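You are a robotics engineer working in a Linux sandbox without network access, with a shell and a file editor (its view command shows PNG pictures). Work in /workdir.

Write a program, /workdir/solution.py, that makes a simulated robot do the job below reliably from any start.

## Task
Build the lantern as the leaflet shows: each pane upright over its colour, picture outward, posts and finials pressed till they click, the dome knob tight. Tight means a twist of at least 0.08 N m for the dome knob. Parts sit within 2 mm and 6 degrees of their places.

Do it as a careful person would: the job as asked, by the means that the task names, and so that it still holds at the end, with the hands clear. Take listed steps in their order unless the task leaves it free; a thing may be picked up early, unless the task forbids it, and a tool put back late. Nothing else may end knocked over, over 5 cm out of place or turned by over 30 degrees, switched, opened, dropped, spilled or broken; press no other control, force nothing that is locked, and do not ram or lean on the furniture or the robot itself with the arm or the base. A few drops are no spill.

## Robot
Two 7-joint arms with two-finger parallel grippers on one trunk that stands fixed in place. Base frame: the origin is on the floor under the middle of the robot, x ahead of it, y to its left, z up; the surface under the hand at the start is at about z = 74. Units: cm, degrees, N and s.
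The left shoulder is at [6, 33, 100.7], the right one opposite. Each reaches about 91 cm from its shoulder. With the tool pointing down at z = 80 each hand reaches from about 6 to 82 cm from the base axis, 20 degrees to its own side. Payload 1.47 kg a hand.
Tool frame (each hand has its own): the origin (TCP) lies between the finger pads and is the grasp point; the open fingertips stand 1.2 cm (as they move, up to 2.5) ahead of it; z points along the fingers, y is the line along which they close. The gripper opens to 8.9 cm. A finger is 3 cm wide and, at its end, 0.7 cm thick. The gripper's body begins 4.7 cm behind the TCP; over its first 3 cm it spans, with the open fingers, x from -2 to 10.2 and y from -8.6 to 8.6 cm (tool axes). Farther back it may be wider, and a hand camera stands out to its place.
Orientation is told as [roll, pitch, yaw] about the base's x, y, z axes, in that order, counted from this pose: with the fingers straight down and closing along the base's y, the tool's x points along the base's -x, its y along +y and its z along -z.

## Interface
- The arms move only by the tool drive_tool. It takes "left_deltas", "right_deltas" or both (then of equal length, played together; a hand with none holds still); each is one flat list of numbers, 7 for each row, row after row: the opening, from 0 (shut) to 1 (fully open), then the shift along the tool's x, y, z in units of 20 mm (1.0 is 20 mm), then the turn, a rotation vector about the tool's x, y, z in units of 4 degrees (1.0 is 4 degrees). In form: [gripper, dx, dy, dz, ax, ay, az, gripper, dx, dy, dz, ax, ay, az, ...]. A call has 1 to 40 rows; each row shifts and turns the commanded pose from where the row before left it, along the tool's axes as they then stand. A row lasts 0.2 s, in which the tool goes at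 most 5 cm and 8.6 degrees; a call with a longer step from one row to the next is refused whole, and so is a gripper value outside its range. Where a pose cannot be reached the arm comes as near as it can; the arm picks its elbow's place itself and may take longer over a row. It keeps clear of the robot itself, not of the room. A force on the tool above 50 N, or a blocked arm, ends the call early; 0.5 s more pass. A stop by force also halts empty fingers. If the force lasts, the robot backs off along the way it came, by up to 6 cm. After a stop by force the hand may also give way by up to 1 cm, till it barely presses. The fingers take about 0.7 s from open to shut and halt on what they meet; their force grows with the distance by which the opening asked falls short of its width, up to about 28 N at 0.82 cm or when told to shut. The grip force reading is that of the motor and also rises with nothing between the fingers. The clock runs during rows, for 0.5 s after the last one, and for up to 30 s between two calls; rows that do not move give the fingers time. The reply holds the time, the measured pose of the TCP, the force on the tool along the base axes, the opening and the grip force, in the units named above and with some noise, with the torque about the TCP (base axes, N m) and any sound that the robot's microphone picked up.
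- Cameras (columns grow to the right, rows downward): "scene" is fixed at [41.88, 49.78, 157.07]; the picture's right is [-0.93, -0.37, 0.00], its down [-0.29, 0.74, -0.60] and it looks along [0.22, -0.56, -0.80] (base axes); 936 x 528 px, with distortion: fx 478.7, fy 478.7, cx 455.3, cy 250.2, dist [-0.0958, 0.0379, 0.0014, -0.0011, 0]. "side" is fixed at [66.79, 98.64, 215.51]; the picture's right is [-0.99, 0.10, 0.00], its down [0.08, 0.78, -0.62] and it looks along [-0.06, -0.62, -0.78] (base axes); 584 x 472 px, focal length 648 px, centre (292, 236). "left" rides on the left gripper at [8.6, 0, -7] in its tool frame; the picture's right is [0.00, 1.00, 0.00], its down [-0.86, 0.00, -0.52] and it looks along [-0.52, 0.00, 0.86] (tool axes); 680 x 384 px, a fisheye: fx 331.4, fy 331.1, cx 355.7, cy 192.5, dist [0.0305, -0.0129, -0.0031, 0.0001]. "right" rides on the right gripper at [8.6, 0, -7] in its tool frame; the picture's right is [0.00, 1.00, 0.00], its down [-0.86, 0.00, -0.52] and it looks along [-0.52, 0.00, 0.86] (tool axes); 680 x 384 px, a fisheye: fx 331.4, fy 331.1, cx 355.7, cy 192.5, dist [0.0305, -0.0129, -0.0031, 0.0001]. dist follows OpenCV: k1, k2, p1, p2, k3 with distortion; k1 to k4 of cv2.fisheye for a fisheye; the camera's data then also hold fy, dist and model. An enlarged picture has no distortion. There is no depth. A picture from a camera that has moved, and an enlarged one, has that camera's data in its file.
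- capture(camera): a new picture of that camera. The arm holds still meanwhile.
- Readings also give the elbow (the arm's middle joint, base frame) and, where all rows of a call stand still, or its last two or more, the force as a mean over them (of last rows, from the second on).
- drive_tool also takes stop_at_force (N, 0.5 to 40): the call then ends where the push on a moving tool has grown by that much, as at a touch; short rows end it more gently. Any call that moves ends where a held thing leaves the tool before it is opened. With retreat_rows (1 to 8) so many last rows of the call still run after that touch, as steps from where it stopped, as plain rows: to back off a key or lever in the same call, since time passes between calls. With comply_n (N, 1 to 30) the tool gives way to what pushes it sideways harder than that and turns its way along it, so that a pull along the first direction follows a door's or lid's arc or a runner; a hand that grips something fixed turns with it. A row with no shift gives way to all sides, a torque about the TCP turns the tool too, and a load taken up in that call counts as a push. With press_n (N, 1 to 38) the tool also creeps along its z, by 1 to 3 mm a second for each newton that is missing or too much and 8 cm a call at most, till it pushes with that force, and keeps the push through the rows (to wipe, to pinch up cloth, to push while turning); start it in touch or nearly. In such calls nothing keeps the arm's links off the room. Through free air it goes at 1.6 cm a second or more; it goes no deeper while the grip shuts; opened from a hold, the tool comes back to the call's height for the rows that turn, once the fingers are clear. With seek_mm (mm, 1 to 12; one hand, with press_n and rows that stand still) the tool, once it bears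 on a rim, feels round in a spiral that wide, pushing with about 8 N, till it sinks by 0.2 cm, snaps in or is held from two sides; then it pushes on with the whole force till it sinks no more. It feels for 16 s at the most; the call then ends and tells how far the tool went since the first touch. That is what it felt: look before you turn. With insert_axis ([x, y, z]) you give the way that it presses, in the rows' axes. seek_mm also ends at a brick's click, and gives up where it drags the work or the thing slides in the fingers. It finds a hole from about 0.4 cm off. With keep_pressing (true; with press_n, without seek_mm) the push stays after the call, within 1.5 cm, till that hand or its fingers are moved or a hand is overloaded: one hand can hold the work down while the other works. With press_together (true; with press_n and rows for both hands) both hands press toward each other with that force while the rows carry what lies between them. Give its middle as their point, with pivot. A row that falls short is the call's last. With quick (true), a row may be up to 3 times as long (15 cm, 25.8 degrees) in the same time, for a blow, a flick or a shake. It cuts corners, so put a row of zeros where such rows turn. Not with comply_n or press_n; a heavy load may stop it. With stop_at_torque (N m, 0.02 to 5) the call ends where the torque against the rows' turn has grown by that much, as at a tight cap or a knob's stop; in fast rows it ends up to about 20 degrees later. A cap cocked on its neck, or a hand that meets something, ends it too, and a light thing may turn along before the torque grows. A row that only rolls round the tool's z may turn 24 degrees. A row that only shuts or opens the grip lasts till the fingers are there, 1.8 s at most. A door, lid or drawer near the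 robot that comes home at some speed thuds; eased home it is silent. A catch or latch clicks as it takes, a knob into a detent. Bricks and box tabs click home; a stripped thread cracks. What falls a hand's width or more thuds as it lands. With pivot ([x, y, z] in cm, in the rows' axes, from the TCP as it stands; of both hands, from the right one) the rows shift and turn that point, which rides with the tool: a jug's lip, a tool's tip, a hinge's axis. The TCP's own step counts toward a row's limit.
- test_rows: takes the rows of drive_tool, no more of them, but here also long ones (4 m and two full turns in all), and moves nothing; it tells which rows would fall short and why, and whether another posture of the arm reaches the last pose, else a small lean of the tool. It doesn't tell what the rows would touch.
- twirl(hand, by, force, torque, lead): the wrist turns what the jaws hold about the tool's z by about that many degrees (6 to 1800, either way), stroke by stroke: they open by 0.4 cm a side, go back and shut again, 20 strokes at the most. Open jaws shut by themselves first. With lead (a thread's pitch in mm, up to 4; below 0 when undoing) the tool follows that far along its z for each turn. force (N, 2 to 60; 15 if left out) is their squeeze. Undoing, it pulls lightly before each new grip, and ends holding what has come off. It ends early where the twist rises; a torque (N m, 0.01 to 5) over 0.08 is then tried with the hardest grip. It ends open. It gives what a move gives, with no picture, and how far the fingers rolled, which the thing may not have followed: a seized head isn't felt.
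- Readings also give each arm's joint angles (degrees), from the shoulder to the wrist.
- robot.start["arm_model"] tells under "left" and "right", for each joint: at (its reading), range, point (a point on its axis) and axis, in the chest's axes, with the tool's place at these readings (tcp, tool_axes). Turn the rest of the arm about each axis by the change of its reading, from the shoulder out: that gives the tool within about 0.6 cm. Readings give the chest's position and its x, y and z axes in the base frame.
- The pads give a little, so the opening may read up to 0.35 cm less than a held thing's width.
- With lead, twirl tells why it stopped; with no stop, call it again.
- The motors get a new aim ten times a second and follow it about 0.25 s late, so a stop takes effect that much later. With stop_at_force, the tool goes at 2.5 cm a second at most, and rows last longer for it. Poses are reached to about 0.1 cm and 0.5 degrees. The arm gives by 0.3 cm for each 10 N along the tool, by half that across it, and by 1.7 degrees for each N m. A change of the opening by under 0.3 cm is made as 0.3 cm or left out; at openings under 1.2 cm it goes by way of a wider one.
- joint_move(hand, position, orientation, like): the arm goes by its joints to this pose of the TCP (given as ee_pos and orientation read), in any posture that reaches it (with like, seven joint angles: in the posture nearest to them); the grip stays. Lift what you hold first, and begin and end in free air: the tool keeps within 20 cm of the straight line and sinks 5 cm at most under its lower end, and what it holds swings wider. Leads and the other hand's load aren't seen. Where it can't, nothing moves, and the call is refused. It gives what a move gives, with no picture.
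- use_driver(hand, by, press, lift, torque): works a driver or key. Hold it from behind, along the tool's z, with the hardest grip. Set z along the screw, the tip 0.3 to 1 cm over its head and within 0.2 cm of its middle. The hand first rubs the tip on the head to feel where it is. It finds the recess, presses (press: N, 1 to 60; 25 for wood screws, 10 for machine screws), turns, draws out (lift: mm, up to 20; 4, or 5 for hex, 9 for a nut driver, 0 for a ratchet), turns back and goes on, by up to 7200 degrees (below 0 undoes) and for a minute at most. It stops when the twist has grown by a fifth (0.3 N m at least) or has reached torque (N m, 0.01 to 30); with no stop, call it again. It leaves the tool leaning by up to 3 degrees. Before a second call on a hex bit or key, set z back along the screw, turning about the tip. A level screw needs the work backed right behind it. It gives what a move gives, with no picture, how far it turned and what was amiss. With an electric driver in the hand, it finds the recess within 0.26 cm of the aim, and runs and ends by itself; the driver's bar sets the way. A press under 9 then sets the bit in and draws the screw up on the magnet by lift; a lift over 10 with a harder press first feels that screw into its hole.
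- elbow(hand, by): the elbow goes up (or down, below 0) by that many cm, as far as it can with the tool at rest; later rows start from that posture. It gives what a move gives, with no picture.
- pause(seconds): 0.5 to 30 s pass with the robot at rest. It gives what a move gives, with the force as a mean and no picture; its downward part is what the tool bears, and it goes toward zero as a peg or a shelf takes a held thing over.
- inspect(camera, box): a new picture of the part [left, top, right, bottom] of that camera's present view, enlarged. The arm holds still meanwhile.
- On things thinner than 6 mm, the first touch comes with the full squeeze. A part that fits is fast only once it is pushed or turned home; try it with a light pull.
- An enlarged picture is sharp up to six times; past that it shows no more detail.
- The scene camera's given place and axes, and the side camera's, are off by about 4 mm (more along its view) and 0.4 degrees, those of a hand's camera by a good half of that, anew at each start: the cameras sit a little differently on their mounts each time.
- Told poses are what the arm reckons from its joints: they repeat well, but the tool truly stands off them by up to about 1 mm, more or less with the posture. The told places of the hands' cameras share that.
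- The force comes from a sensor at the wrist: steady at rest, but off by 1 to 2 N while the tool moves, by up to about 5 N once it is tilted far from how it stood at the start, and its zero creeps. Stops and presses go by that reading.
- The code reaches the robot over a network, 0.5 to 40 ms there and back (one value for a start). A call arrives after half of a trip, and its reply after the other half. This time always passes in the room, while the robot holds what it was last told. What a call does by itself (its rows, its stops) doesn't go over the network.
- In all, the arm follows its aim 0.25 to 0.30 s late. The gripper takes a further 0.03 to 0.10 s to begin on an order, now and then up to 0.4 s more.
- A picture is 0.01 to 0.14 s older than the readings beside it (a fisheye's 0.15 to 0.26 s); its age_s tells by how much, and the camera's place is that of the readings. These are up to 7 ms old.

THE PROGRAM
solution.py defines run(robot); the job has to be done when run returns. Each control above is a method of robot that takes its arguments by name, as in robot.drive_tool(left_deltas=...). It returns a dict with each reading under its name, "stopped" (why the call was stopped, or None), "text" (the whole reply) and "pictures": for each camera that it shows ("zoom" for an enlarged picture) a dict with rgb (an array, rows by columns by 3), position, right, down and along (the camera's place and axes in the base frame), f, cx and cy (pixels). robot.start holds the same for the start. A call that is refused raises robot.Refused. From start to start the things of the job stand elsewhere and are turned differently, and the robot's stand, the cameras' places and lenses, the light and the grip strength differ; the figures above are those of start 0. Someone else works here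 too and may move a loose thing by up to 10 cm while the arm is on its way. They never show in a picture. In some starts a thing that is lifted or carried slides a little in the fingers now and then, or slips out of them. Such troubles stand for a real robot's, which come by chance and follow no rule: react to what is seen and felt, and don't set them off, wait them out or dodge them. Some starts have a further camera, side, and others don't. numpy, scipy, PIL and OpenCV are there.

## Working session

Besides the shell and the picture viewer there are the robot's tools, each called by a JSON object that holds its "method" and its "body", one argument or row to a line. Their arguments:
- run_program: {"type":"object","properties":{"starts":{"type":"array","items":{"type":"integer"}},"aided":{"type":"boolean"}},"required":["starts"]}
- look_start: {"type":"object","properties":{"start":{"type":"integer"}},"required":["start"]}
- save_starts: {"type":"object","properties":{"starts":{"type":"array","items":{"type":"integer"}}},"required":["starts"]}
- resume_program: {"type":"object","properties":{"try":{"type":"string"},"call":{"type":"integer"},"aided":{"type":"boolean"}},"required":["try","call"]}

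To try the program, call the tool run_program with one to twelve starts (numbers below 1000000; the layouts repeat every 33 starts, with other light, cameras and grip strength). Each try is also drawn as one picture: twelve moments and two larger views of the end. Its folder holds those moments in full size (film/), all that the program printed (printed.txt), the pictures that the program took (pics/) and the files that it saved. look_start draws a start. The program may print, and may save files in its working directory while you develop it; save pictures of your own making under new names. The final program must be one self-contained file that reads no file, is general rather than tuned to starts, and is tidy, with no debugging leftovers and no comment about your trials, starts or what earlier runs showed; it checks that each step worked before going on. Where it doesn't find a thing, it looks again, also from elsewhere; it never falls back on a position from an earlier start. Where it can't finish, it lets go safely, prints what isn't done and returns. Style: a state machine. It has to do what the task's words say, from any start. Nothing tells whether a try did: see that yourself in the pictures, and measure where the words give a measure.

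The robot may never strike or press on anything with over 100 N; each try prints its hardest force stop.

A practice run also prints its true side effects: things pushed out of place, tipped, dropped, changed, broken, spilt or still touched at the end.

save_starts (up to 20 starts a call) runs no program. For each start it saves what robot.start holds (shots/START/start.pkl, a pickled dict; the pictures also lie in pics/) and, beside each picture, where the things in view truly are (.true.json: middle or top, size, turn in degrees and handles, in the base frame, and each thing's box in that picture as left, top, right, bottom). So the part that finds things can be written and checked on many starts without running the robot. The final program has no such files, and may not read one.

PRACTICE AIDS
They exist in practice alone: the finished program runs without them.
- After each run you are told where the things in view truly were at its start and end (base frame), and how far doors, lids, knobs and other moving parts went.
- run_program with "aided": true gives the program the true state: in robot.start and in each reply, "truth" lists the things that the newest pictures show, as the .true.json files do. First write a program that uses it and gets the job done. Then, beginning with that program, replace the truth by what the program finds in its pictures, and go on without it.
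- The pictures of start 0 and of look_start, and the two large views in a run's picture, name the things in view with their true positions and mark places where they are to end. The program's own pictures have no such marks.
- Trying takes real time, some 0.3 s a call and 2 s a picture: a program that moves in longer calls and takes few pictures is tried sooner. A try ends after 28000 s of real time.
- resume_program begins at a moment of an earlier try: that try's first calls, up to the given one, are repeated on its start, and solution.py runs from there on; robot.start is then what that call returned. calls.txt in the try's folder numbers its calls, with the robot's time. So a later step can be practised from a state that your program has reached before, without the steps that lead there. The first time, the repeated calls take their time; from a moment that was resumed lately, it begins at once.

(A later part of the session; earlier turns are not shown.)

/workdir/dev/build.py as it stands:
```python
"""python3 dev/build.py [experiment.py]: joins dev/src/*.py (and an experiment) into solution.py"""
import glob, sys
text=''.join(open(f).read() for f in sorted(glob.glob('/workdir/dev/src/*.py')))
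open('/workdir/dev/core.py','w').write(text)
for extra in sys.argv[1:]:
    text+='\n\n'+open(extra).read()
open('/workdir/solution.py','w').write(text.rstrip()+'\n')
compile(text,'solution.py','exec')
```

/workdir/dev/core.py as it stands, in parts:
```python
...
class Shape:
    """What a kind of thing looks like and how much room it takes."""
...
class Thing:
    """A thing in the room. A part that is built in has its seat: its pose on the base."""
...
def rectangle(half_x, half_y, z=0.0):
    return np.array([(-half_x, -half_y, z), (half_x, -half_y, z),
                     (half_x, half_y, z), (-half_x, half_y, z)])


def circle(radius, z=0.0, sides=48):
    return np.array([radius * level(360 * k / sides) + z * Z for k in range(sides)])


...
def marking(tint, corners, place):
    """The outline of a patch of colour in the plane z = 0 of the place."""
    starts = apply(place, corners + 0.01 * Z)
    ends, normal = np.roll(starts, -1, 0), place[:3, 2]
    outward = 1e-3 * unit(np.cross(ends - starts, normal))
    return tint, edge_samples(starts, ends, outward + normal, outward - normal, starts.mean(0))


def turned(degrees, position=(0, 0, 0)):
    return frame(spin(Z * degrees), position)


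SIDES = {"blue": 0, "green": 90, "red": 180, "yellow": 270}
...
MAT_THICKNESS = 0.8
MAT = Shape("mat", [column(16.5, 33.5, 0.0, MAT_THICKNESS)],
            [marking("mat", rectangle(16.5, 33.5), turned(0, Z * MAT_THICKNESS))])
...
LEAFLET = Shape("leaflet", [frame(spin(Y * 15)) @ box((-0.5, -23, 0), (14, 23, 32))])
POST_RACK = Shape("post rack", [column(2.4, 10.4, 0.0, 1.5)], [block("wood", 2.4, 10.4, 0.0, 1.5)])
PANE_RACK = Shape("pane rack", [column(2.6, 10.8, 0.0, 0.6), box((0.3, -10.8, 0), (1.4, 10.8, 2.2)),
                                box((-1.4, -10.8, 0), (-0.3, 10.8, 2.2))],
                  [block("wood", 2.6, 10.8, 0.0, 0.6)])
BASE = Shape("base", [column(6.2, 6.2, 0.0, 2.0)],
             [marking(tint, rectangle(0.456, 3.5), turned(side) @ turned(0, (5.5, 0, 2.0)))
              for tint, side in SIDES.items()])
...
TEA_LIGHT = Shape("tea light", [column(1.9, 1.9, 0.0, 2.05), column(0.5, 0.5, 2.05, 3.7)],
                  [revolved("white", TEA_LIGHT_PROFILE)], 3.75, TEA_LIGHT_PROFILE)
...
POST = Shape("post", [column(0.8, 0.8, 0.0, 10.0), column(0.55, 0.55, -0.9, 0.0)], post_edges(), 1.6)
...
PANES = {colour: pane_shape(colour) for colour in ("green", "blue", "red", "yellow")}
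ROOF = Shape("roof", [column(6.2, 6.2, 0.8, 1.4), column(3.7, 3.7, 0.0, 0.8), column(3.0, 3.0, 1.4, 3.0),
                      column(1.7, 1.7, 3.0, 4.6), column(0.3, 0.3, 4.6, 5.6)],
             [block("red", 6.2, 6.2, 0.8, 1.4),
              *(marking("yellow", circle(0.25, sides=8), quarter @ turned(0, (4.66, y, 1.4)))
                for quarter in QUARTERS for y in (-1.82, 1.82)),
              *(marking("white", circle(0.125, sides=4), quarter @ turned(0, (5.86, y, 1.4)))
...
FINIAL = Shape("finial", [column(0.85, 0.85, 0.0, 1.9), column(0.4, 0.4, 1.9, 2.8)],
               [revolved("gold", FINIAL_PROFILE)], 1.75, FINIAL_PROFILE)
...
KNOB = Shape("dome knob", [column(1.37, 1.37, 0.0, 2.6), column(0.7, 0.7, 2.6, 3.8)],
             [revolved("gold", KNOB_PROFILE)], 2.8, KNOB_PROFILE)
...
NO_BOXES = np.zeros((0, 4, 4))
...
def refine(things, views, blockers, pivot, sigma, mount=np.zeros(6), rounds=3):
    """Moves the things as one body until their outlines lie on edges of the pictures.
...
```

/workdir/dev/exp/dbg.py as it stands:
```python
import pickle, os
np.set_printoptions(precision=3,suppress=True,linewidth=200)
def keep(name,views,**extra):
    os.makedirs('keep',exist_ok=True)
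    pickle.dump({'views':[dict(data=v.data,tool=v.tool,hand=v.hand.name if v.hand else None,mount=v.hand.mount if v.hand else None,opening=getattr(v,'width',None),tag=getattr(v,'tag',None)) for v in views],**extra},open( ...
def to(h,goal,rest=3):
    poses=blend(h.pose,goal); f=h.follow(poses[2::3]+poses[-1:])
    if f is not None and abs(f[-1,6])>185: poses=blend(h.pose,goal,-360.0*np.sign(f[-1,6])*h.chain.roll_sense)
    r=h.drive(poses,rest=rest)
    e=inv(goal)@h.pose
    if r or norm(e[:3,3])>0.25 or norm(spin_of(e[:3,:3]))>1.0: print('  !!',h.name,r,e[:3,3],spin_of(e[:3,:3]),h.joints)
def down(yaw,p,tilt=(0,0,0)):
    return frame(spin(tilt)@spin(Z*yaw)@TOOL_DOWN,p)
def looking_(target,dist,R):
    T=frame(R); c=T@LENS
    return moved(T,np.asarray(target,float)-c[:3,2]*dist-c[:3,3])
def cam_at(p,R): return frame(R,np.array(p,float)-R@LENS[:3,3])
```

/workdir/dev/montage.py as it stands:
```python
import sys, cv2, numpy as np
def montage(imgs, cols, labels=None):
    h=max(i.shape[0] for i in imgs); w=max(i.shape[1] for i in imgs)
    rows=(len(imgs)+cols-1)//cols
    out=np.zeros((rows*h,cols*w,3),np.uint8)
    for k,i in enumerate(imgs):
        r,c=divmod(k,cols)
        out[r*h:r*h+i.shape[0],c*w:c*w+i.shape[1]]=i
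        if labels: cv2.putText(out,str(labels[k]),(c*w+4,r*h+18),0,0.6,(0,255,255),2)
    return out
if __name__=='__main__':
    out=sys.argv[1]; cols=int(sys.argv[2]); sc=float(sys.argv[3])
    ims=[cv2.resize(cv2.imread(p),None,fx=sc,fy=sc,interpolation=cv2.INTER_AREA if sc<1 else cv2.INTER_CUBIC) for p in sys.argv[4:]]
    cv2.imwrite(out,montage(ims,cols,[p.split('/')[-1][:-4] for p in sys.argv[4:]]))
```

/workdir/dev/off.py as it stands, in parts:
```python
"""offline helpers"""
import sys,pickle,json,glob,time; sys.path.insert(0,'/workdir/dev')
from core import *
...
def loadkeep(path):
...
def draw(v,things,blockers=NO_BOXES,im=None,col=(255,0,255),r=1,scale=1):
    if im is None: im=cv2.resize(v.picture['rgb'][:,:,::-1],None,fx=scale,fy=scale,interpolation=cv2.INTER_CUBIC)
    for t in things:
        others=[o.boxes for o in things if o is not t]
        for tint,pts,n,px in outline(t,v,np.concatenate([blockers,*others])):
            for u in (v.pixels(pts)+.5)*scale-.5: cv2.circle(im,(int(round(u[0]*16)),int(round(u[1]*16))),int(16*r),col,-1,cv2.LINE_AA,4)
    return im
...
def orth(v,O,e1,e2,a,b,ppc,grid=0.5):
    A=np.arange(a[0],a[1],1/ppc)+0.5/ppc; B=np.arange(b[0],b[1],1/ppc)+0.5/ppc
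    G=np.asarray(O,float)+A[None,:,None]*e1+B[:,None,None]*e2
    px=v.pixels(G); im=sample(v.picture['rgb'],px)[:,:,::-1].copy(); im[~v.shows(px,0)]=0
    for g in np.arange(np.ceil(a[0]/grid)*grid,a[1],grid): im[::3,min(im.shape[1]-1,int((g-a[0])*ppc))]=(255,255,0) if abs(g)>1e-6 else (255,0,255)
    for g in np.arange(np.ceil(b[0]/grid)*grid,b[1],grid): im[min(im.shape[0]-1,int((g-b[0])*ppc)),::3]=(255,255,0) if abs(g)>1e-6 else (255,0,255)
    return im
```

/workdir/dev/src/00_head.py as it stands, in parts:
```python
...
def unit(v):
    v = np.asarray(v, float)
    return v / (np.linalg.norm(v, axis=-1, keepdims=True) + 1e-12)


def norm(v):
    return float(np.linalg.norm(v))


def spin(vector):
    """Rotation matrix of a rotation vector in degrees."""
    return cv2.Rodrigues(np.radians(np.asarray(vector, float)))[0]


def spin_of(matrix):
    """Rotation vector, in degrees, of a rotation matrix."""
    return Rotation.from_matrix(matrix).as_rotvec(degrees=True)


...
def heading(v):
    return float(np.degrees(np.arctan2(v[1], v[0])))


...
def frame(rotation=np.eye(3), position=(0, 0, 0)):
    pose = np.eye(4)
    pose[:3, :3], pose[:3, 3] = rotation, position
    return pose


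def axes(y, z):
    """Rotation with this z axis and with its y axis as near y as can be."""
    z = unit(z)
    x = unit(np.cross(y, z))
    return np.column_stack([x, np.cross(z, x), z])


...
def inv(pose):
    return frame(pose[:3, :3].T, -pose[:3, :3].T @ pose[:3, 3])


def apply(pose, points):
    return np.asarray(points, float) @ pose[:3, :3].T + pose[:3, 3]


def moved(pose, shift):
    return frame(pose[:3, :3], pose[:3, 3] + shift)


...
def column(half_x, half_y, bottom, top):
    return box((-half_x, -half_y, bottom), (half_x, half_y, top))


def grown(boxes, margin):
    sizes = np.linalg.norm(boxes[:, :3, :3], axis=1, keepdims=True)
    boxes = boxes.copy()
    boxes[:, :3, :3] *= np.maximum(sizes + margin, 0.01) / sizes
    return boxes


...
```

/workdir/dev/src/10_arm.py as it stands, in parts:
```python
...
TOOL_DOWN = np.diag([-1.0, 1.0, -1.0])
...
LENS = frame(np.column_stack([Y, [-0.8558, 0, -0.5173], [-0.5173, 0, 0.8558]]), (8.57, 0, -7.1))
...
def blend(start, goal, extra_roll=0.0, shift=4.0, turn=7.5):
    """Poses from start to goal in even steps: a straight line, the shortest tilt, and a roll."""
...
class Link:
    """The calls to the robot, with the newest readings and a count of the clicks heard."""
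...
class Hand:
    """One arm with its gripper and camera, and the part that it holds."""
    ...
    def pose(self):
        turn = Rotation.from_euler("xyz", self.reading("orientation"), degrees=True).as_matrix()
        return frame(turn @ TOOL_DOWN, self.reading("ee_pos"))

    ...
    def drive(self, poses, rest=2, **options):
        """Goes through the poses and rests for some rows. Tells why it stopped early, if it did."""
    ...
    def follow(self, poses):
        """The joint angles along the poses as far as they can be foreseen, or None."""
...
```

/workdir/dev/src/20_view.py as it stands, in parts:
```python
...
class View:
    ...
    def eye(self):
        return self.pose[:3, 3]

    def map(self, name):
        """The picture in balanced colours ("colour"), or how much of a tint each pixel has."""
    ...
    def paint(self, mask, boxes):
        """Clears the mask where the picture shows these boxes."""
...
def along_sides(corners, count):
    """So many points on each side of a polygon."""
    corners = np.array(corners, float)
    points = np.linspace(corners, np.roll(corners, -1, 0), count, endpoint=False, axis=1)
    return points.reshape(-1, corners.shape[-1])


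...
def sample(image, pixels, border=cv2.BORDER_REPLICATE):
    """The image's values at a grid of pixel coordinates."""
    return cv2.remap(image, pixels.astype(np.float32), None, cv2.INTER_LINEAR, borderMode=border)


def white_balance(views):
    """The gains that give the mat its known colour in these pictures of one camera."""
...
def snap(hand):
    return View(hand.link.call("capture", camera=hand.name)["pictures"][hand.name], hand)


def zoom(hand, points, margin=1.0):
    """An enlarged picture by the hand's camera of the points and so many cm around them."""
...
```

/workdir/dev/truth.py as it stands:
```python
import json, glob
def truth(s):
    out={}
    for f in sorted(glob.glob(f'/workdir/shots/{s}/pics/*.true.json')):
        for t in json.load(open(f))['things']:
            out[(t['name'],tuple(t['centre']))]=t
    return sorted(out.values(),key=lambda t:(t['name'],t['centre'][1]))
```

View /workdir/view/a.png

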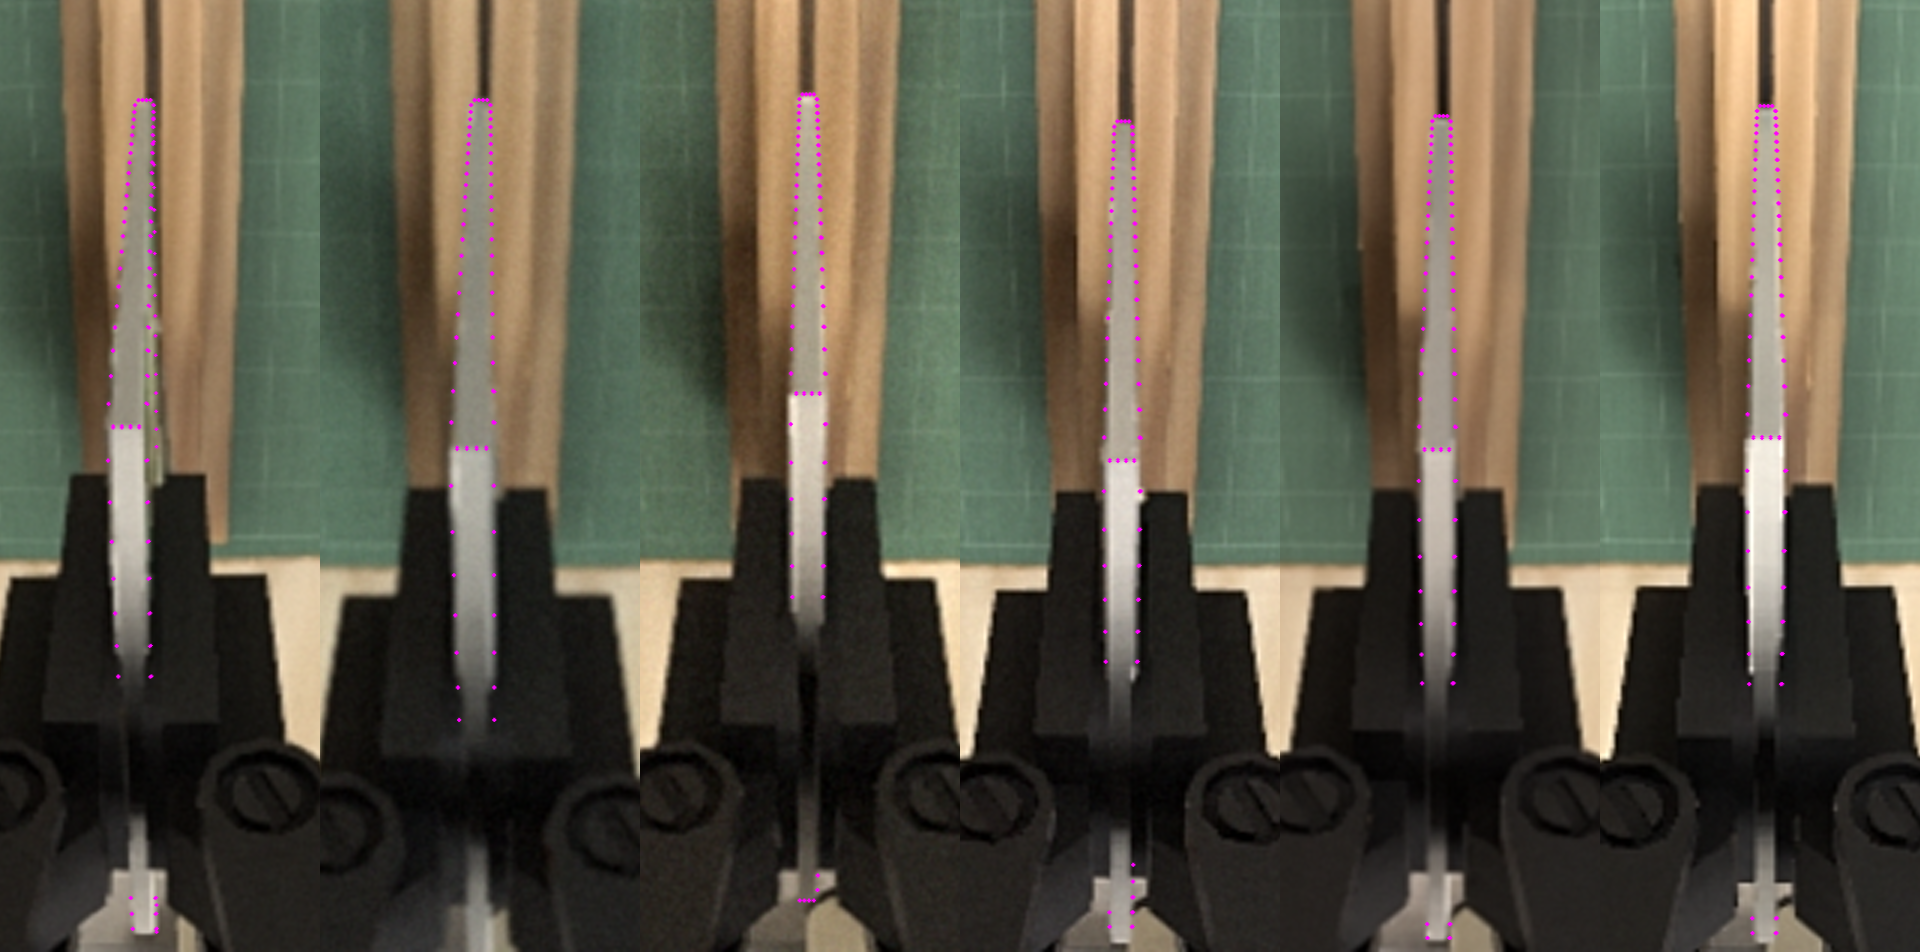

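```bash
cd /workdir; cat > dev/src/45_search.py <<'E'


# ---------------------------------------------------------------------------------------------
# Searching the table
# ---------------------------------------------------------------------------------------------

@dataclass
class Stance:
    """One way in which a thing rests on the table, and how it is found.

    Probes are (tint, weight, points) around the place where it rests; a weight below 0 asks for
    the tint's absence. They are tried at each of the turns. Starts are the poses over that place
    from which the fit sets out, with the spreads sigma.
    """

    probes: list
    turns: range
    starts: list
    sigma: tuple


def inside_outside(tint, half_x, half_y, z, margin=0.7):
    return [(tint, sign, along_sides(rectangle(half_x - sign * margin, half_y - sign * margin, z), 5))
            for sign in (1, -1)]


def small_part_stances(shape):
    """Upright, or lying with any heading."""
    radius, length = shape.width / 2, shape.profile[-1][0]
    probes = [("gold", 1, circle(0.6 * radius, 1.1 * radius, 8)),
              ("gold", -1, circle(2.3 * radius, 1.1 * radius, 12))]
    lying = [turned(degrees) @ frame(spin(Y * 90), (-0.4 * length, 0, radius)) for degrees in range(0, 360, 30)]
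    return [Stance(probes, range(1), [np.eye(4)], (0.3, 0.3, 0.1, 1, 1, 0)),
            Stance(probes, range(1), lying, (0.3, 0.3, 0.2, 12, 12, 12))]


def pane_stances(colour):
    """Standing in a rack."""
    tint = "gold" if colour == "yellow" else colour
    border = [(0, y, z) for y in (-3.8, 3.8) for z in (5, 7, 9)] + [(0, y, 10) for y in (-3.6, -2, 2, 3.6)]
    around = [(0, y, z) for y in (-5, 5) for z in (5, 7, 9)] + [(0, y, 11.3) for y in (-3, -1, 1, 3)]
    return [Stance([(tint, 1.5, border), (tint, -1.5, around)], range(0, 180, 6),
                   [turned(degrees, Z * 0.6) for degrees in (0, 180)], (0.3, 0.3, 0.1, 0.3, 2, 3))]


LEVEL = (0.3, 0.3, 0.1, 0.2, 0.2, 2.5)
ROOF_SEAT = turned(0, Z * 11.2)
STANCES = {
    MAT.name: [Stance(inside_outside("mat", 16.5, 33.5, MAT_THICKNESS), range(-12, 13, 2), [np.eye(4)],
                      (0.5, 0.5, 0, 0, 0, 1))],
    BASE.name: [Stance([(tint, 0.25, apply(turned(side), [(5.5, y, 2.0) for y in (-3, -1, 1, 3)]))
                        for tint, side in SIDES.items()], range(0, 360, 5), [np.eye(4)], LEVEL)],
    ROOF.name: [Stance(inside_outside("red", 6.1, 6.1, 1.4), range(0, 90, 5), [np.eye(4)], LEVEL)],
    POST.name: [Stance([("gold", 1, [(0, 0, z) for z in (3, 5, 7, 9, 11)]),
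                        ("gold", -0.7, circle(1.9, 11, 8)), ("gold", -0.3, [(0, 0, 14)])], range(1),
                       [turned(degrees, Z * 1.5) for degrees in (0, 30, 60)], (0.3, 0.3, 0.1, 0.7, 0.7, 10))],
    **{shape.name: pane_stances(colour) for colour, shape in PANES.items()},
    POST_RACK.name: [Stance(inside_outside("wood", 2.4, 10.4, 1.0), range(0, 180, 4), [np.eye(4)], LEVEL)],
    PANE_RACK.name: [Stance(inside_outside("wood", 2.6, 10.8, 1.0), range(0, 180, 4), [np.eye(4)], LEVEL)],
    LEAFLET.name: [Stance([("white", sign, [(sign * x, y, 0) for x in (0.5, 1.5) for y in range(-23, 24, 2)])
                           for sign in (1, -1)], range(-40, 41, 2), [np.eye(4)], LEVEL)],
    TEA_LIGHT.name: [Stance([("white", 1, circle(1.3, 2.0, 8)), ("white", -1, circle(3.0, 2.0, 12))],
                            range(1), [np.eye(4)], (0.4, 0.4, 0.2, 8, 8, 0))],
    KNOB.name: small_part_stances(KNOB),
    FINIAL.name: small_part_stances(FINIAL),
}


def best_fit(thing, stances, place, views, blockers):
    """Fits the thing from each start of its stances over the place, and keeps the best fit."""
    fits = []
    for stance in stances:
        for start in stance.starts:
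            thing.pose = place @ start
            pivot = frame(place[:3, :3], thing.middle)
            fits.append((refine([thing], views, blockers, pivot, stance.sigma, rounds=1), thing.pose, stance))
    finished = []
    for _, thing.pose, stance in sorted(fits, key=lambda fit: -fit[0])[:3]:
        pivot = frame(place[:3, :3], thing.middle)
        finished.append((refine([thing], views, blockers, pivot, stance.sigma), thing.pose))
    support, thing.pose = max(finished, key=lambda fit: fit[0])
    return support


class Chart:
    """The table from above, as several views show it. What has been found is masked out."""

    CELL = 0.25

    def __init__(self, views):
        self.views = views
        x, y = np.meshgrid(np.arange(20, 95, self.CELL), np.arange(-60, 60, self.CELL), indexing="ij")
        self.points = np.stack([x, y, np.zeros_like(x)], -1)
        self.masks = []
        for view in views:
            camera = view.picture
            mask = np.zeros(camera["rgb"].shape[:2], np.float32)
            cv2.circle(mask, (int(camera["cx"]), int(camera["cy"])), int(1.03 * camera["f"]), 1, -1)
            view.paint(mask, grown(view.fingers, 0.15))
            self.masks.append(mask)

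    def cover(self, thing):
        for view, mask in zip(self.views, self.masks):
            view.paint(mask, grown(thing.boxes, 0.2))

    def evidence(self, tint, height):
        """For each place, the share of the views that show the tint at this height over it."""
        seen, count = 0.0, 0.4
        for view, mask in zip(self.views, self.masks):
            pixels = view.pixels(self.points + Z * height)
            valid = sample(mask, pixels, cv2.BORDER_CONSTANT)
            seen, count = seen + valid * sample(view.map(tint), pixels), count + valid
        return seen / count

    def places(self, stance, count):
        """The places, as (score, pose), where the probes agree best with the views."""
        pad = int(40 / self.CELL)
        rows, columns = self.points.shape[:2]
        layers = {(tint, point[2]) for tint, _, points in stance.probes for point in points}
        layers = {layer: np.pad(self.evidence(*layer), pad) for layer in layers}
        best, turns = np.full((2, rows, columns), -1.0, np.float32)
        for degrees in stance.turns:
            score = np.zeros((rows, columns), np.float32)
            for tint, weight, points in stance.probes:
                cells = np.round(apply(turned(degrees), points) / self.CELL).astype(int) + pad
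                score += weight / len(points) * sum(layers[tint, point[2]][i:i + rows, j:j + columns]
                                                    for point, (i, j, _) in zip(points, cells))
            score = cv2.GaussianBlur(score, (0, 0), 1.0)
            turns[score > best] = degrees
            best = np.maximum(best, score)
        for _ in range(count):
            cell = np.unravel_index(np.argmax(best), best.shape)
            yield float(best[cell]), turned(turns[cell], self.points[cell])
            cv2.circle(best, (int(cell[1]), int(cell[0])), int(7 / self.CELL), -1, -1)
E
python3 dev/build.py dev/exp/dbg.py dev/exp/gather.py; cat > /tmp/a.py <<'E'
import sys; sys.path.insert(0,'/workdir/dev')
from off import *
from truth import truth
ims=[]
for s in map(int,sys.argv[1:]):
    vs,d=loadkeep(f'runs/019_start{s}/keep/gather.pkl'); b=d['base']
    for name,h in d['hands'].items():
        h.gain=white_balance([v for v in vs if v.hand is h and v.tag=='wide'])
        cv=[v for v in vs if v.hand is h and v.tag in('calib','wide')]
        base=Thing(BASE,turned(0,(b[0],b[1],74.8))); p0=base.pose
        q=refine([base],cv,NO_BOXES,base.pose,[.3,.3,.2,.3,.3,1.5],[.2,.2,.3,.4,.4,.4])
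    W=[v for v in vs if v.tag=='wide']
    t0=time.time()
    C=Chart(W); C.points[...,2]=74.0; found=[]; print('start',s,b)
    for shape in [MAT,BASE,ROOF,*[POST]*4,*PANES.values(),POST_RACK,PANE_RACK,PANE_RACK,LEAFLET,TEA_LIGHT,KNOB,*[FINIAL]*4]:
        t=time.time(); th=Thing(shape); res=[]
        bl=np.concatenate([NO_BOXES,*[f.boxes for f in found if f.shape not in (MAT,LEAFLET)]])
        pl=list(C.places(STANCES[shape.name][0],3))
        for sc,place in pl[:3 if shape is POST_RACK else 1]:
            if shape.edges: q=best_fit(th,STANCES[shape.name],place,W,bl)
            else: q=1; th.pose=place
            res.append((q,sc,th.pose))
        q,sc,th.pose=max(res,key=lambda r:r[0])
        print(f'{shape.name:12s} {[round(p[0],2) for p in pl]} {[round(r[0],2) for r in res]}',(th.middle-[b[0],b[1],0]).round(2),round(th.tilt,1),round(heading(th.pose[:3,0 if th.tilt<45 else 2]),1),round(time.time()-t,1))
        found.append(th)
        if shape is MAT:
            l=apply(inv(th.pose),C.points); C.points[...,2]+=0.8*((abs(l[...,0])<16.5)&(abs(l[...,1])<33.5))
        else: C.cover(th)
    print(time.time()-t0)
    bl=found
    ims+=[draw(v,[f for f in found if f.shape.edges and f.shape is not MAT],scale=1.5,r=0.7) for v in (W[0],W[2],W[3],W[5])]
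    for k,v in enumerate((W[0],W[2],W[3],W[5])): draw(v,found[:1],im=ims[-4+k],scale=1.5,r=1,col=(255,0,0)); m=cv2.resize(C.masks[W.index(v)],None,fx=1.5,fy=1.5); ims[-4+k]=(ims[-4+k]*(0.7+0.3*m[...,None])).astype(np.uint8)
cv2.imwrite('view/a.png',montage(ims[:4],2))
E
python3 /tmp/a.py 103 122
```

```text
start 103 [54.  -4.  76.8]
mat          [0.55, 0.42, 0.31] [0.56] [-1.97  0.01 74.4 ] 0.0 -0.0 0.3
base         [0.85, 0.41, 0.39] [0.87] [ 0.02  0.01 75.76] 0.4 -0.0 0.6
roof         [0.86, 0.28, 0.26] [0.8] [ -1.98 -26.13  76.35] 0.8 -0.1 0.3
post         [0.8, 0.77, 0.42] [0.8] [ 10.06 -29.37  81.18] 0.4 1.7 0.7
post         [0.77, 0.76, 0.4] [0.83] [ 10.07 -13.64  81.33] 0.1 89.2 1.0
post         [0.76, 0.4, 0.37] [0.77] [ 10.1  -24.14  81.19] 0.3 1.3 0.7
post         [0.77, 0.4, 0.37] [0.81] [ 10.11 -18.88  81.29] 0.3 -1.6 0.7
green pane   [0.24, 0.08, 0.08] [0.44] [-11.21  16.29  80.37] 1.5 179.8 1.0
blue pane    [0.65, 0.21, 0.18] [0.49] [ 4.85 16.31 80.11] 3.7 0.1 0.8
red pane     [0.44, 0.44, 0.34] [0.23] [37.15 -8.31 79.67] 4.1 -117.9 0.8
yellow pane  [0.76, 0.29, 0.24] [0.51] [ 4.82 26.74 80.16] 3.5 0.0 1.0
post rack    [0.56, 0.54, 0.51] [0.65, 0.44, 0.12] [-10.91  21.52  75.51] 0.2 -0.1 0.9
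pane rack    [0.58, 0.5, 0.48] [0.78] [ 5.05 21.59 75.38] 0.3 -0.1 0.5
pane rack    [0.5, 0.48, 0.48] [0.09] [ 30.67 -53.73  74.34] 0.0 90.6 0.3
leaflet      [0.38, 0.35, 0.34] [1] [32.31 -6.77 87.71] 0.0 8.0 0.3
tea light    [0.73, 0.43, 0.33] [0.76] [ 9.49 -3.42 75.86] 6.0 0.1 0.3
dome knob    [0.93, 0.8, 0.8] [0.87] [-13.08 -15.07  76.4 ] 88.6 -178.8 0.9
finial       [0.91, 0.89, 0.88] [0.9] [-13.5   -2.63  75.88] 93.4 47.8 0.8
finial       [0.89, 0.88, 0.85] [0.7] [ 17.24 -34.64  74.64] 76.4 -163.3 0.8
finial       [0.88, 0.85, 0.04] [0.74] [-20.39 -11.51  75.14] 88.7 70.2 0.8
finial       [0.85, 0.04, 0.04] [0.84] [-19.62 -35.5   75.13] 2.7 0.0 0.8
14.421085357666016
start 122 [64.  -9.  76.8]
mat          [0.48, 0.32, 0.29] [0.59] [-2.16  0.02 74.4 ] 0.0 -0.0 0.3
base         [0.84, 0.37, 0.37] [0.85] [-0.02 -0.02 75.68] 0.5 0.0 0.5
roof         [0.79, 0.31, 0.3] [0.82] [ -7.77 -27.57  76.09] 0.8 33.4 0.2
post         [0.8, 0.79, 0.58] [0.8] [  9.98 -29.28  81.14] 0.3 5.5 0.8
post         [0.79, 0.58, 0.53] [0.72] [ 10.14 -19.06  81.05] 0.7 15.8 0.7
post         [0.78, 0.78, 0.58] [0.79] [  9.88 -13.76  81.25] 0.7 -4.0 0.6
post         [0.78, 0.58, 0.53] [0.77] [ 10.   -24.1   81.16] 0.3 3.2 0.8
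green pane   [0.49, 0.14, 0.13] [0.52] [-11.24  16.24  80.15] 0.3 179.5 0.9
blue pane    [1.06, 0.32, 0.32] [0.53] [ 4.41 16.23 80.02] 1.9 -0.3 0.6
red pane     [0.44, 0.44, 0.33] [0.5] [-11.28  26.67  79.9 ] 0.4 -0.6 0.6
yellow pane  [1.09, 0.38, 0.32] [0.52] [ 4.91 26.63 80.27] 3.9 -179.5 1.1
post rack    [0.52, 0.52, 0.5] [0.71, 0.1, 0.45] [-10.97  21.26  75.9 ] 0.1 -180.0 0.8
pane rack    [0.56, 0.51, 0.48] [0.13] [ 27.88 -39.87  74.32] 0.0 7.2 0.3
pane rack    [0.48, 0.47, 0.47] [0.76] [ 5.07 21.5  75.19] 0.1 -0.2 0.3
leaflet      [0.53, 0.47, 0.46] [1] [31.25  0.15 87.71] 0.0 -10.0 0.3
tea light    [0.8, 0.48, 0.39] [0.73] [-10.87  -4.89  75.86] 1.0 -0.0 0.3
dome knob    [0.92, 0.81, 0.78] [0.84] [ -6.02 -13.5   76.12] 3.3 -0.0 0.9
finial       [0.92, 0.88, 0.88] [0.78] [-17.51  -8.55  75.78] 88.7 139.7 0.8
finial       [0.88, 0.88, 0.83] [0.84] [ 9.23 -8.25 75.93] 92.1 169.7 0.9
finial       [0.88, 0.83, 0.07] [0.75] [-20.75 -24.32  74.88] 110.6 108.3 0.9
finial       [0.83, 0.07, 0.05] [0.79] [12.83  1.7  75.78] 87.4 -159.6 0.9
13.707181692123413
```

View /workdir/view/a.png

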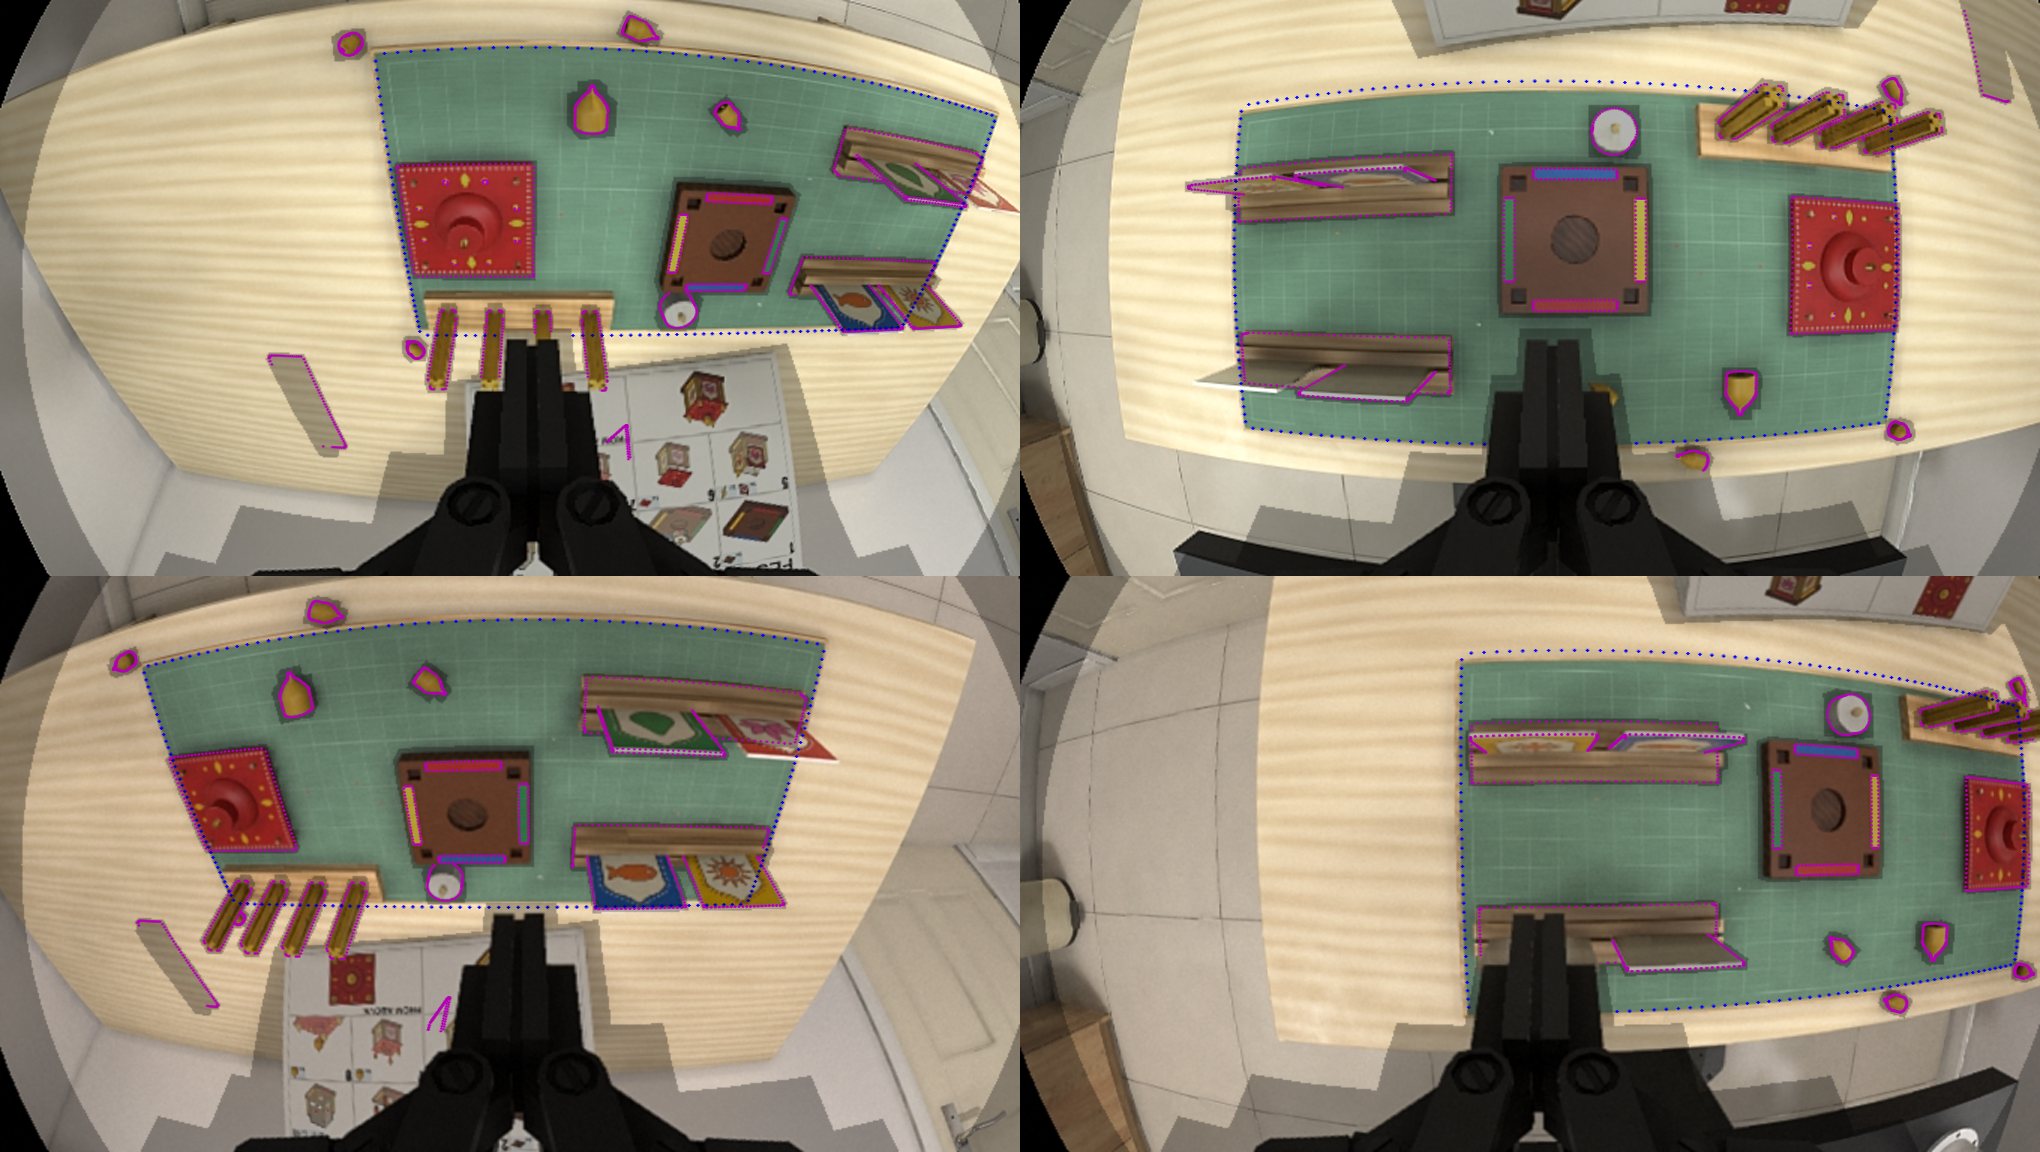

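```bash
cd /workdir; cat > /tmp/b.py <<'E'
import sys; sys.path.insert(0,'/workdir/dev')
from off import *
ims=[]
for s in (103,125,131):
    vs,d=loadkeep(f'runs/019_start{s}/keep/gather.pkl'); b=d['base']
    for name,h in d['hands'].items():
        h.gain=white_balance([v for v in vs if v.hand is h and v.tag=='wide'])
        cv=[v for v in vs if v.hand is h and v.tag in('calib','wide')]
        base=Thing(BASE,turned(0,(b[0],b[1],74.8))); p0=base.pose
        q=refine([base],cv,NO_BOXES,base.pose,[.3,.3,.2,.3,.3,1.5],[.2,.2,.3,.4,.4,.4])
    W=[v for v in vs if v.tag=='wide']
    for hx,hy in ((15.8,33.5),(15.9,33.5),(16,33.5),(16.1,33.5),(16,33.4),(16,33.6),(16,33.7)):
        S=Shape("mat", [column(hx, hy, 0.0, .8)],[marking("mat", rectangle(hx,hy), turned(0, Z * .8))])
        m=Thing(S,turned(0,(b[0]-2.5,b[1],74))); q=refine([m],W,NO_BOXES,m.pose,[.3,.3,0,0,0,1]); print(s,hx,hy,round(q,3),m.pose[:2,3]-b[:2])
    if s==103:
        T={v.tag:v for v in vs}
        ims.append(orth(T['pane_look'],[b[0]-18.5,b[1]+16,74.8],Y,X,(-3,3),(-2,2),100))
        ims.append(orth(T['pane_held'],[b[0]-18.5,b[1]+16,74.8],Y,X,(-3,3),(-2,2),100))
        ims.append(orth(T['post_hover'],[b[0]+13.5,b[1]-19,74.8],Y,X,(-3,3),(-2,2),100))
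        ims.append(orth(T['post_held'],[b[0]-18.5,b[1]-30,74.8],Y,X,(-4.5,1.5),(-2,2),100))
cv2.imwrite('view/a.png',montage(ims,2))
E
python3 /tmp/b.py
```

```text
103 15.8 33.5 0.678 [-2.493 -0.005]
103 15.9 33.5 0.71 [-2.474  0.   ]
103 16 33.5 0.718 [-2.458  0.006]
103 16.1 33.5 0.706 [-2.436  0.012]
103 16 33.4 0.704 [-2.448  0.015]
103 16 33.6 0.713 [-2.466 -0.002]
103 16 33.7 0.687 [-2.474 -0.008]
125 15.8 33.5 0.681 [-2.614  0.01 ]
125 15.9 33.5 0.693 [-2.56   0.008]
125 16 33.5 0.695 [-2.502  0.008]
125 16.1 33.5 0.685 [-2.451  0.009]
125 16 33.4 0.681 [-2.474  0.003]
125 16 33.6 0.693 [-2.534  0.012]
125 16 33.7 0.678 [-2.567  0.014]
131 15.8 33.5 0.65 [-2.533  0.002]
131 15.9 33.5 0.681 [-2.501  0.004]
131 16 33.5 0.694 [-2.48   0.007]
131 16.1 33.5 0.69 [-2.452  0.013]
131 16 33.4 0.688 [-2.466  0.014]
131 16 33.6 0.681 [-2.492  0.003]
131 16 33.7 0.652 [-2.505  0.002]
```

```bash
cd /workdir; cat > dev/exp/dbg.py <<'E'
import pickle, os
np.set_printoptions(precision=3,suppress=True,linewidth=200)
def keep(name,views,**extra):
    os.makedirs('keep',exist_ok=True)
    pickle.dump({'views':[dict(data=v.picture,tool=v.tool,hand=v.hand.name,mount=v.hand.mount,gain=v.hand.gain,opening=getattr(v,'width',None),tag=getattr(v,'tag',None)) for v in views],**extra},open(f'keep/{name}.pkl','wb'))
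def to(h,goal,rest=3):
    poses=blend(h.pose,goal); f=h.follow(poses[2::3]+poses[-1:])
    if f is not None and abs(f[-1,6])>185: poses=blend(h.pose,goal,-360.0*np.sign(f[-1,6])*h.chain.roll_sense)
    r=h.drive(poses,rest=rest)
    e=inv(goal)@h.pose
    if r or norm(e[:3,3])>0.25 or norm(spin_of(e[:3,:3]))>1.0: print('  !!',h.name,r,e[:3,3],spin_of(e[:3,:3]),h.joints)
def down(yaw,p,tilt=(0,0,0)):
    return frame(spin(tilt)@spin(Z*yaw)@TOOL_DOWN,p)
def looking_(target,dist,R):
    T=frame(R); c=T@LENS
    return moved(T,np.asarray(target,float)-c[:3,2]*dist-c[:3,3])
def cam_at(p,R): return frame(R,np.array(p,float)-R@LENS[:3,3])
E
cat > dev/exp/t1.py <<'E'
def run(robot):
    import time
    link=Link(robot); L,R=Hand(link,'left'),Hand(link,'right')
    T={t['name']:t for t in robot.start['truth']}
    b=np.array(T['green pane']['centre'])+[11.2,-16.3,0] if 'green pane' in T else np.array(T['blue pane']['centre'])+[-4.8,-16.3,0]; b[2]=85
    for h in (L,R):
        eye=np.array([max(b[0]-26,28),b[1]+40*h.side,116]); look=unit(b-eye)
        cam=frame(axes(Z,look),eye); to(h,cam@inv(LENS)); print(h.name,h.pose[:3,3],h.joints); snap(h); zoom(h,[b+[6,6,-10],b+[-6,-6,-10],b+[6,-6,-10],b+[-6,6,-10],b+[0,0,14]],1)
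    def test(h,poses):
        t=time.time(); r=robot.test_rows(**h.rows([h.pose,*poses])); print({k:v for k,v in r.items() if k not in('truth','pictures')},time.time()-t)
    test(R,blend(R.pose,down(0,(55,-20,85)),shift=15,turn=30))
    test(R,blend(R.pose,down(0,(85,-20,85)),shift=15,turn=30))
    test(R,blend(R.pose,down(0,(55,-20,85)),360,shift=15,turn=60))
    test(R,blend(R.pose,down(0,(12,0,85)),shift=15,turn=30))
    test(R,blend(R.pose,L.pose,shift=15,turn=30))
    print(R.chain.range)
E
python3 dev/build.py dev/exp/dbg.py dev/exp/t1.py
```

```text
(no output)
```

{"method": "run_program", "body": {
  "starts": [2],
  "aided": true
}}

```text
start 2: the program ran to its end; ended at 13 s after 14 calls; force stops 0; side effects: none; picture: runs/020_start2/film.png
truly, at the start (base frame, cm): battery tea light middle [65.9, 3.5, 76.6], turned -121.0 degrees; blue pane middle [58.8, 12.3, 80.3], turned -90.0 degrees; green pane middle [42.8, 12.3, 80.3], turned -90.0 degrees; yellow pane middle [58.8, 22.7, 80.3], turned -90.0 degrees; red pane middle [42.8, 22.7, 80.3], turned -90.0 degrees; lantern roof middle [52.0, -30.2, 77.6], turned -90.0 degrees; grooved post middle [64.0, -17.7, 80.8], turned -90.0 degrees; grooved post middle [64.0, -22.9, 80.8], turned -90.0 degrees; grooved post middle [64.0, -28.1, 80.8], turned -90.0 degrees; grooved post middle [64.0, -33.3, 80.8], turned -90.0 degrees; corner finial middle [63.7, -1.2, 75.7], turned 61.0 degrees; corner finial middle [37.6, -3.1, 75.7], turned 49.0 degrees; corner finial middle [37.0, -37.0, 75.7], turned -28.0 degrees; corner finial middle [39.2, -19.2, 75.7], turned 85.0 degrees; dome knob middle [43.4, -18.4, 76.2], turned -74.0 degrees; front pane rack middle [43.0, 17.5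, 75.9], turned -90.0 degrees
truly, at the end (base frame, cm): battery tea light middle [65.9, 3.5, 76.6], turned -121.0 degrees; blue pane middle [58.8, 12.3, 80.3], turned -90.0 degrees; green pane middle [42.8, 12.3, 80.3], turned -90.0 degrees; yellow pane middle [58.8, 22.7, 80.3], turned -90.0 degrees; red pane middle [42.8, 22.7, 80.3], turned -90.0 degrees; lantern roof middle [52.0, -30.2, 77.6], turned -90.0 degrees; grooved post middle [64.0, -17.7, 80.8], turned -90.0 degrees; grooved post middle [64.0, -22.9, 80.8], turned -90.0 degrees; grooved post middle [64.0, -28.1, 80.8], turned -90.0 degrees; grooved post middle [64.0, -33.3, 80.8], turned -90.0 degrees; corner finial middle [63.7, -1.2, 75.7], turned 61.0 degrees; corner finial middle [37.6, -3.1, 75.7], turned 49.0 degrees; corner finial middle [37.0, -37.0, 75.7], turned -28.0 degrees; corner finial middle [39.2, -19.2, 75.7], turned 85.0 degrees; dome knob middle [43.4, -18.4, 76.2], turned -74.0 degrees; front pane rack middle [43.0, 17.5, 75.9], turned -90.0 degrees
left [ 33.93  26.89 113.4 ] [-31.7 -51.1  12.7 133.2  35.3  91.7 102.6]
right [ 33.9  -34.88 113.29] [-50.9 -46.2  13.2 129.6  35.5  98.4  85.8]
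{'stopped': None, 'text': 'every row is in reach', 'every row is in reach': ''} 0.07157015800476074
{'stopped': None, 'text': 'right hand would fall short: row 5 (row 5: joint 7 at its end (1 is at the shoulder); short by 8.8 cm and 9.0 degrees; no clear posture reaches the last pose from here)', 'right hand would fall short': 'row 5 (row 5: joint 7 at its end (1 is at the shoulder); short by 8.8 cm and 9.0 degrees; no clear posture reaches the last pose from here)'} 0.39562273025512695
{'stopped': None, 'text': "right hand would fall short: row 3, 4, 5 (row 3: the arm would meet the robot's body; short by 5.1 cm and 56.0 degrees; another posture of the arm reaches the last pose)", 'right hand would fall short': "row 3, 4, 5 (row 3: the arm would meet the robot's body; short by 5.1 cm and 56.0 degrees; another posture of the arm reaches the last pose)"} 0.4965057373046875
{'stopped': None, 'text': 'right hand would fall short: row 4 (row 4: joint 2, 7 at its end (1 is at the shoulder); short by 9.0 cm and 11.0 degrees; another posture of the arm reaches the last pose)', 'right hand would fall short': 'row 4 (row 4: joint 2, 7 at its end (1 is at the shoulder); short by 9.0 cm and 11.0 degrees; another posture of the arm reaches the last pose)'} 0.2549605369567871
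{'stopped': None, 'text': 'right hand would fall short: row 3, 4, 5 (row 3: joint 7 at its end (1 is at the shoulder); short by 2.5 cm and 5.0 degrees; no clear posture reaches the last pose from here)', 'right hand would fall short': 'row 3, 4, 5 (row 3: joint 7 at its end (1 is at the shoulder); short by 2.5 cm and 5.0 degrees; no clear posture reaches the last pose from here)'} 0.28542256355285645
[[-175.  175.]
 [-116.  118.]
 [-175.  175.]
 [  -3.  181.]
 [-175.  175.]
 [ -95.  178.]
 [-175.  175.]]
```

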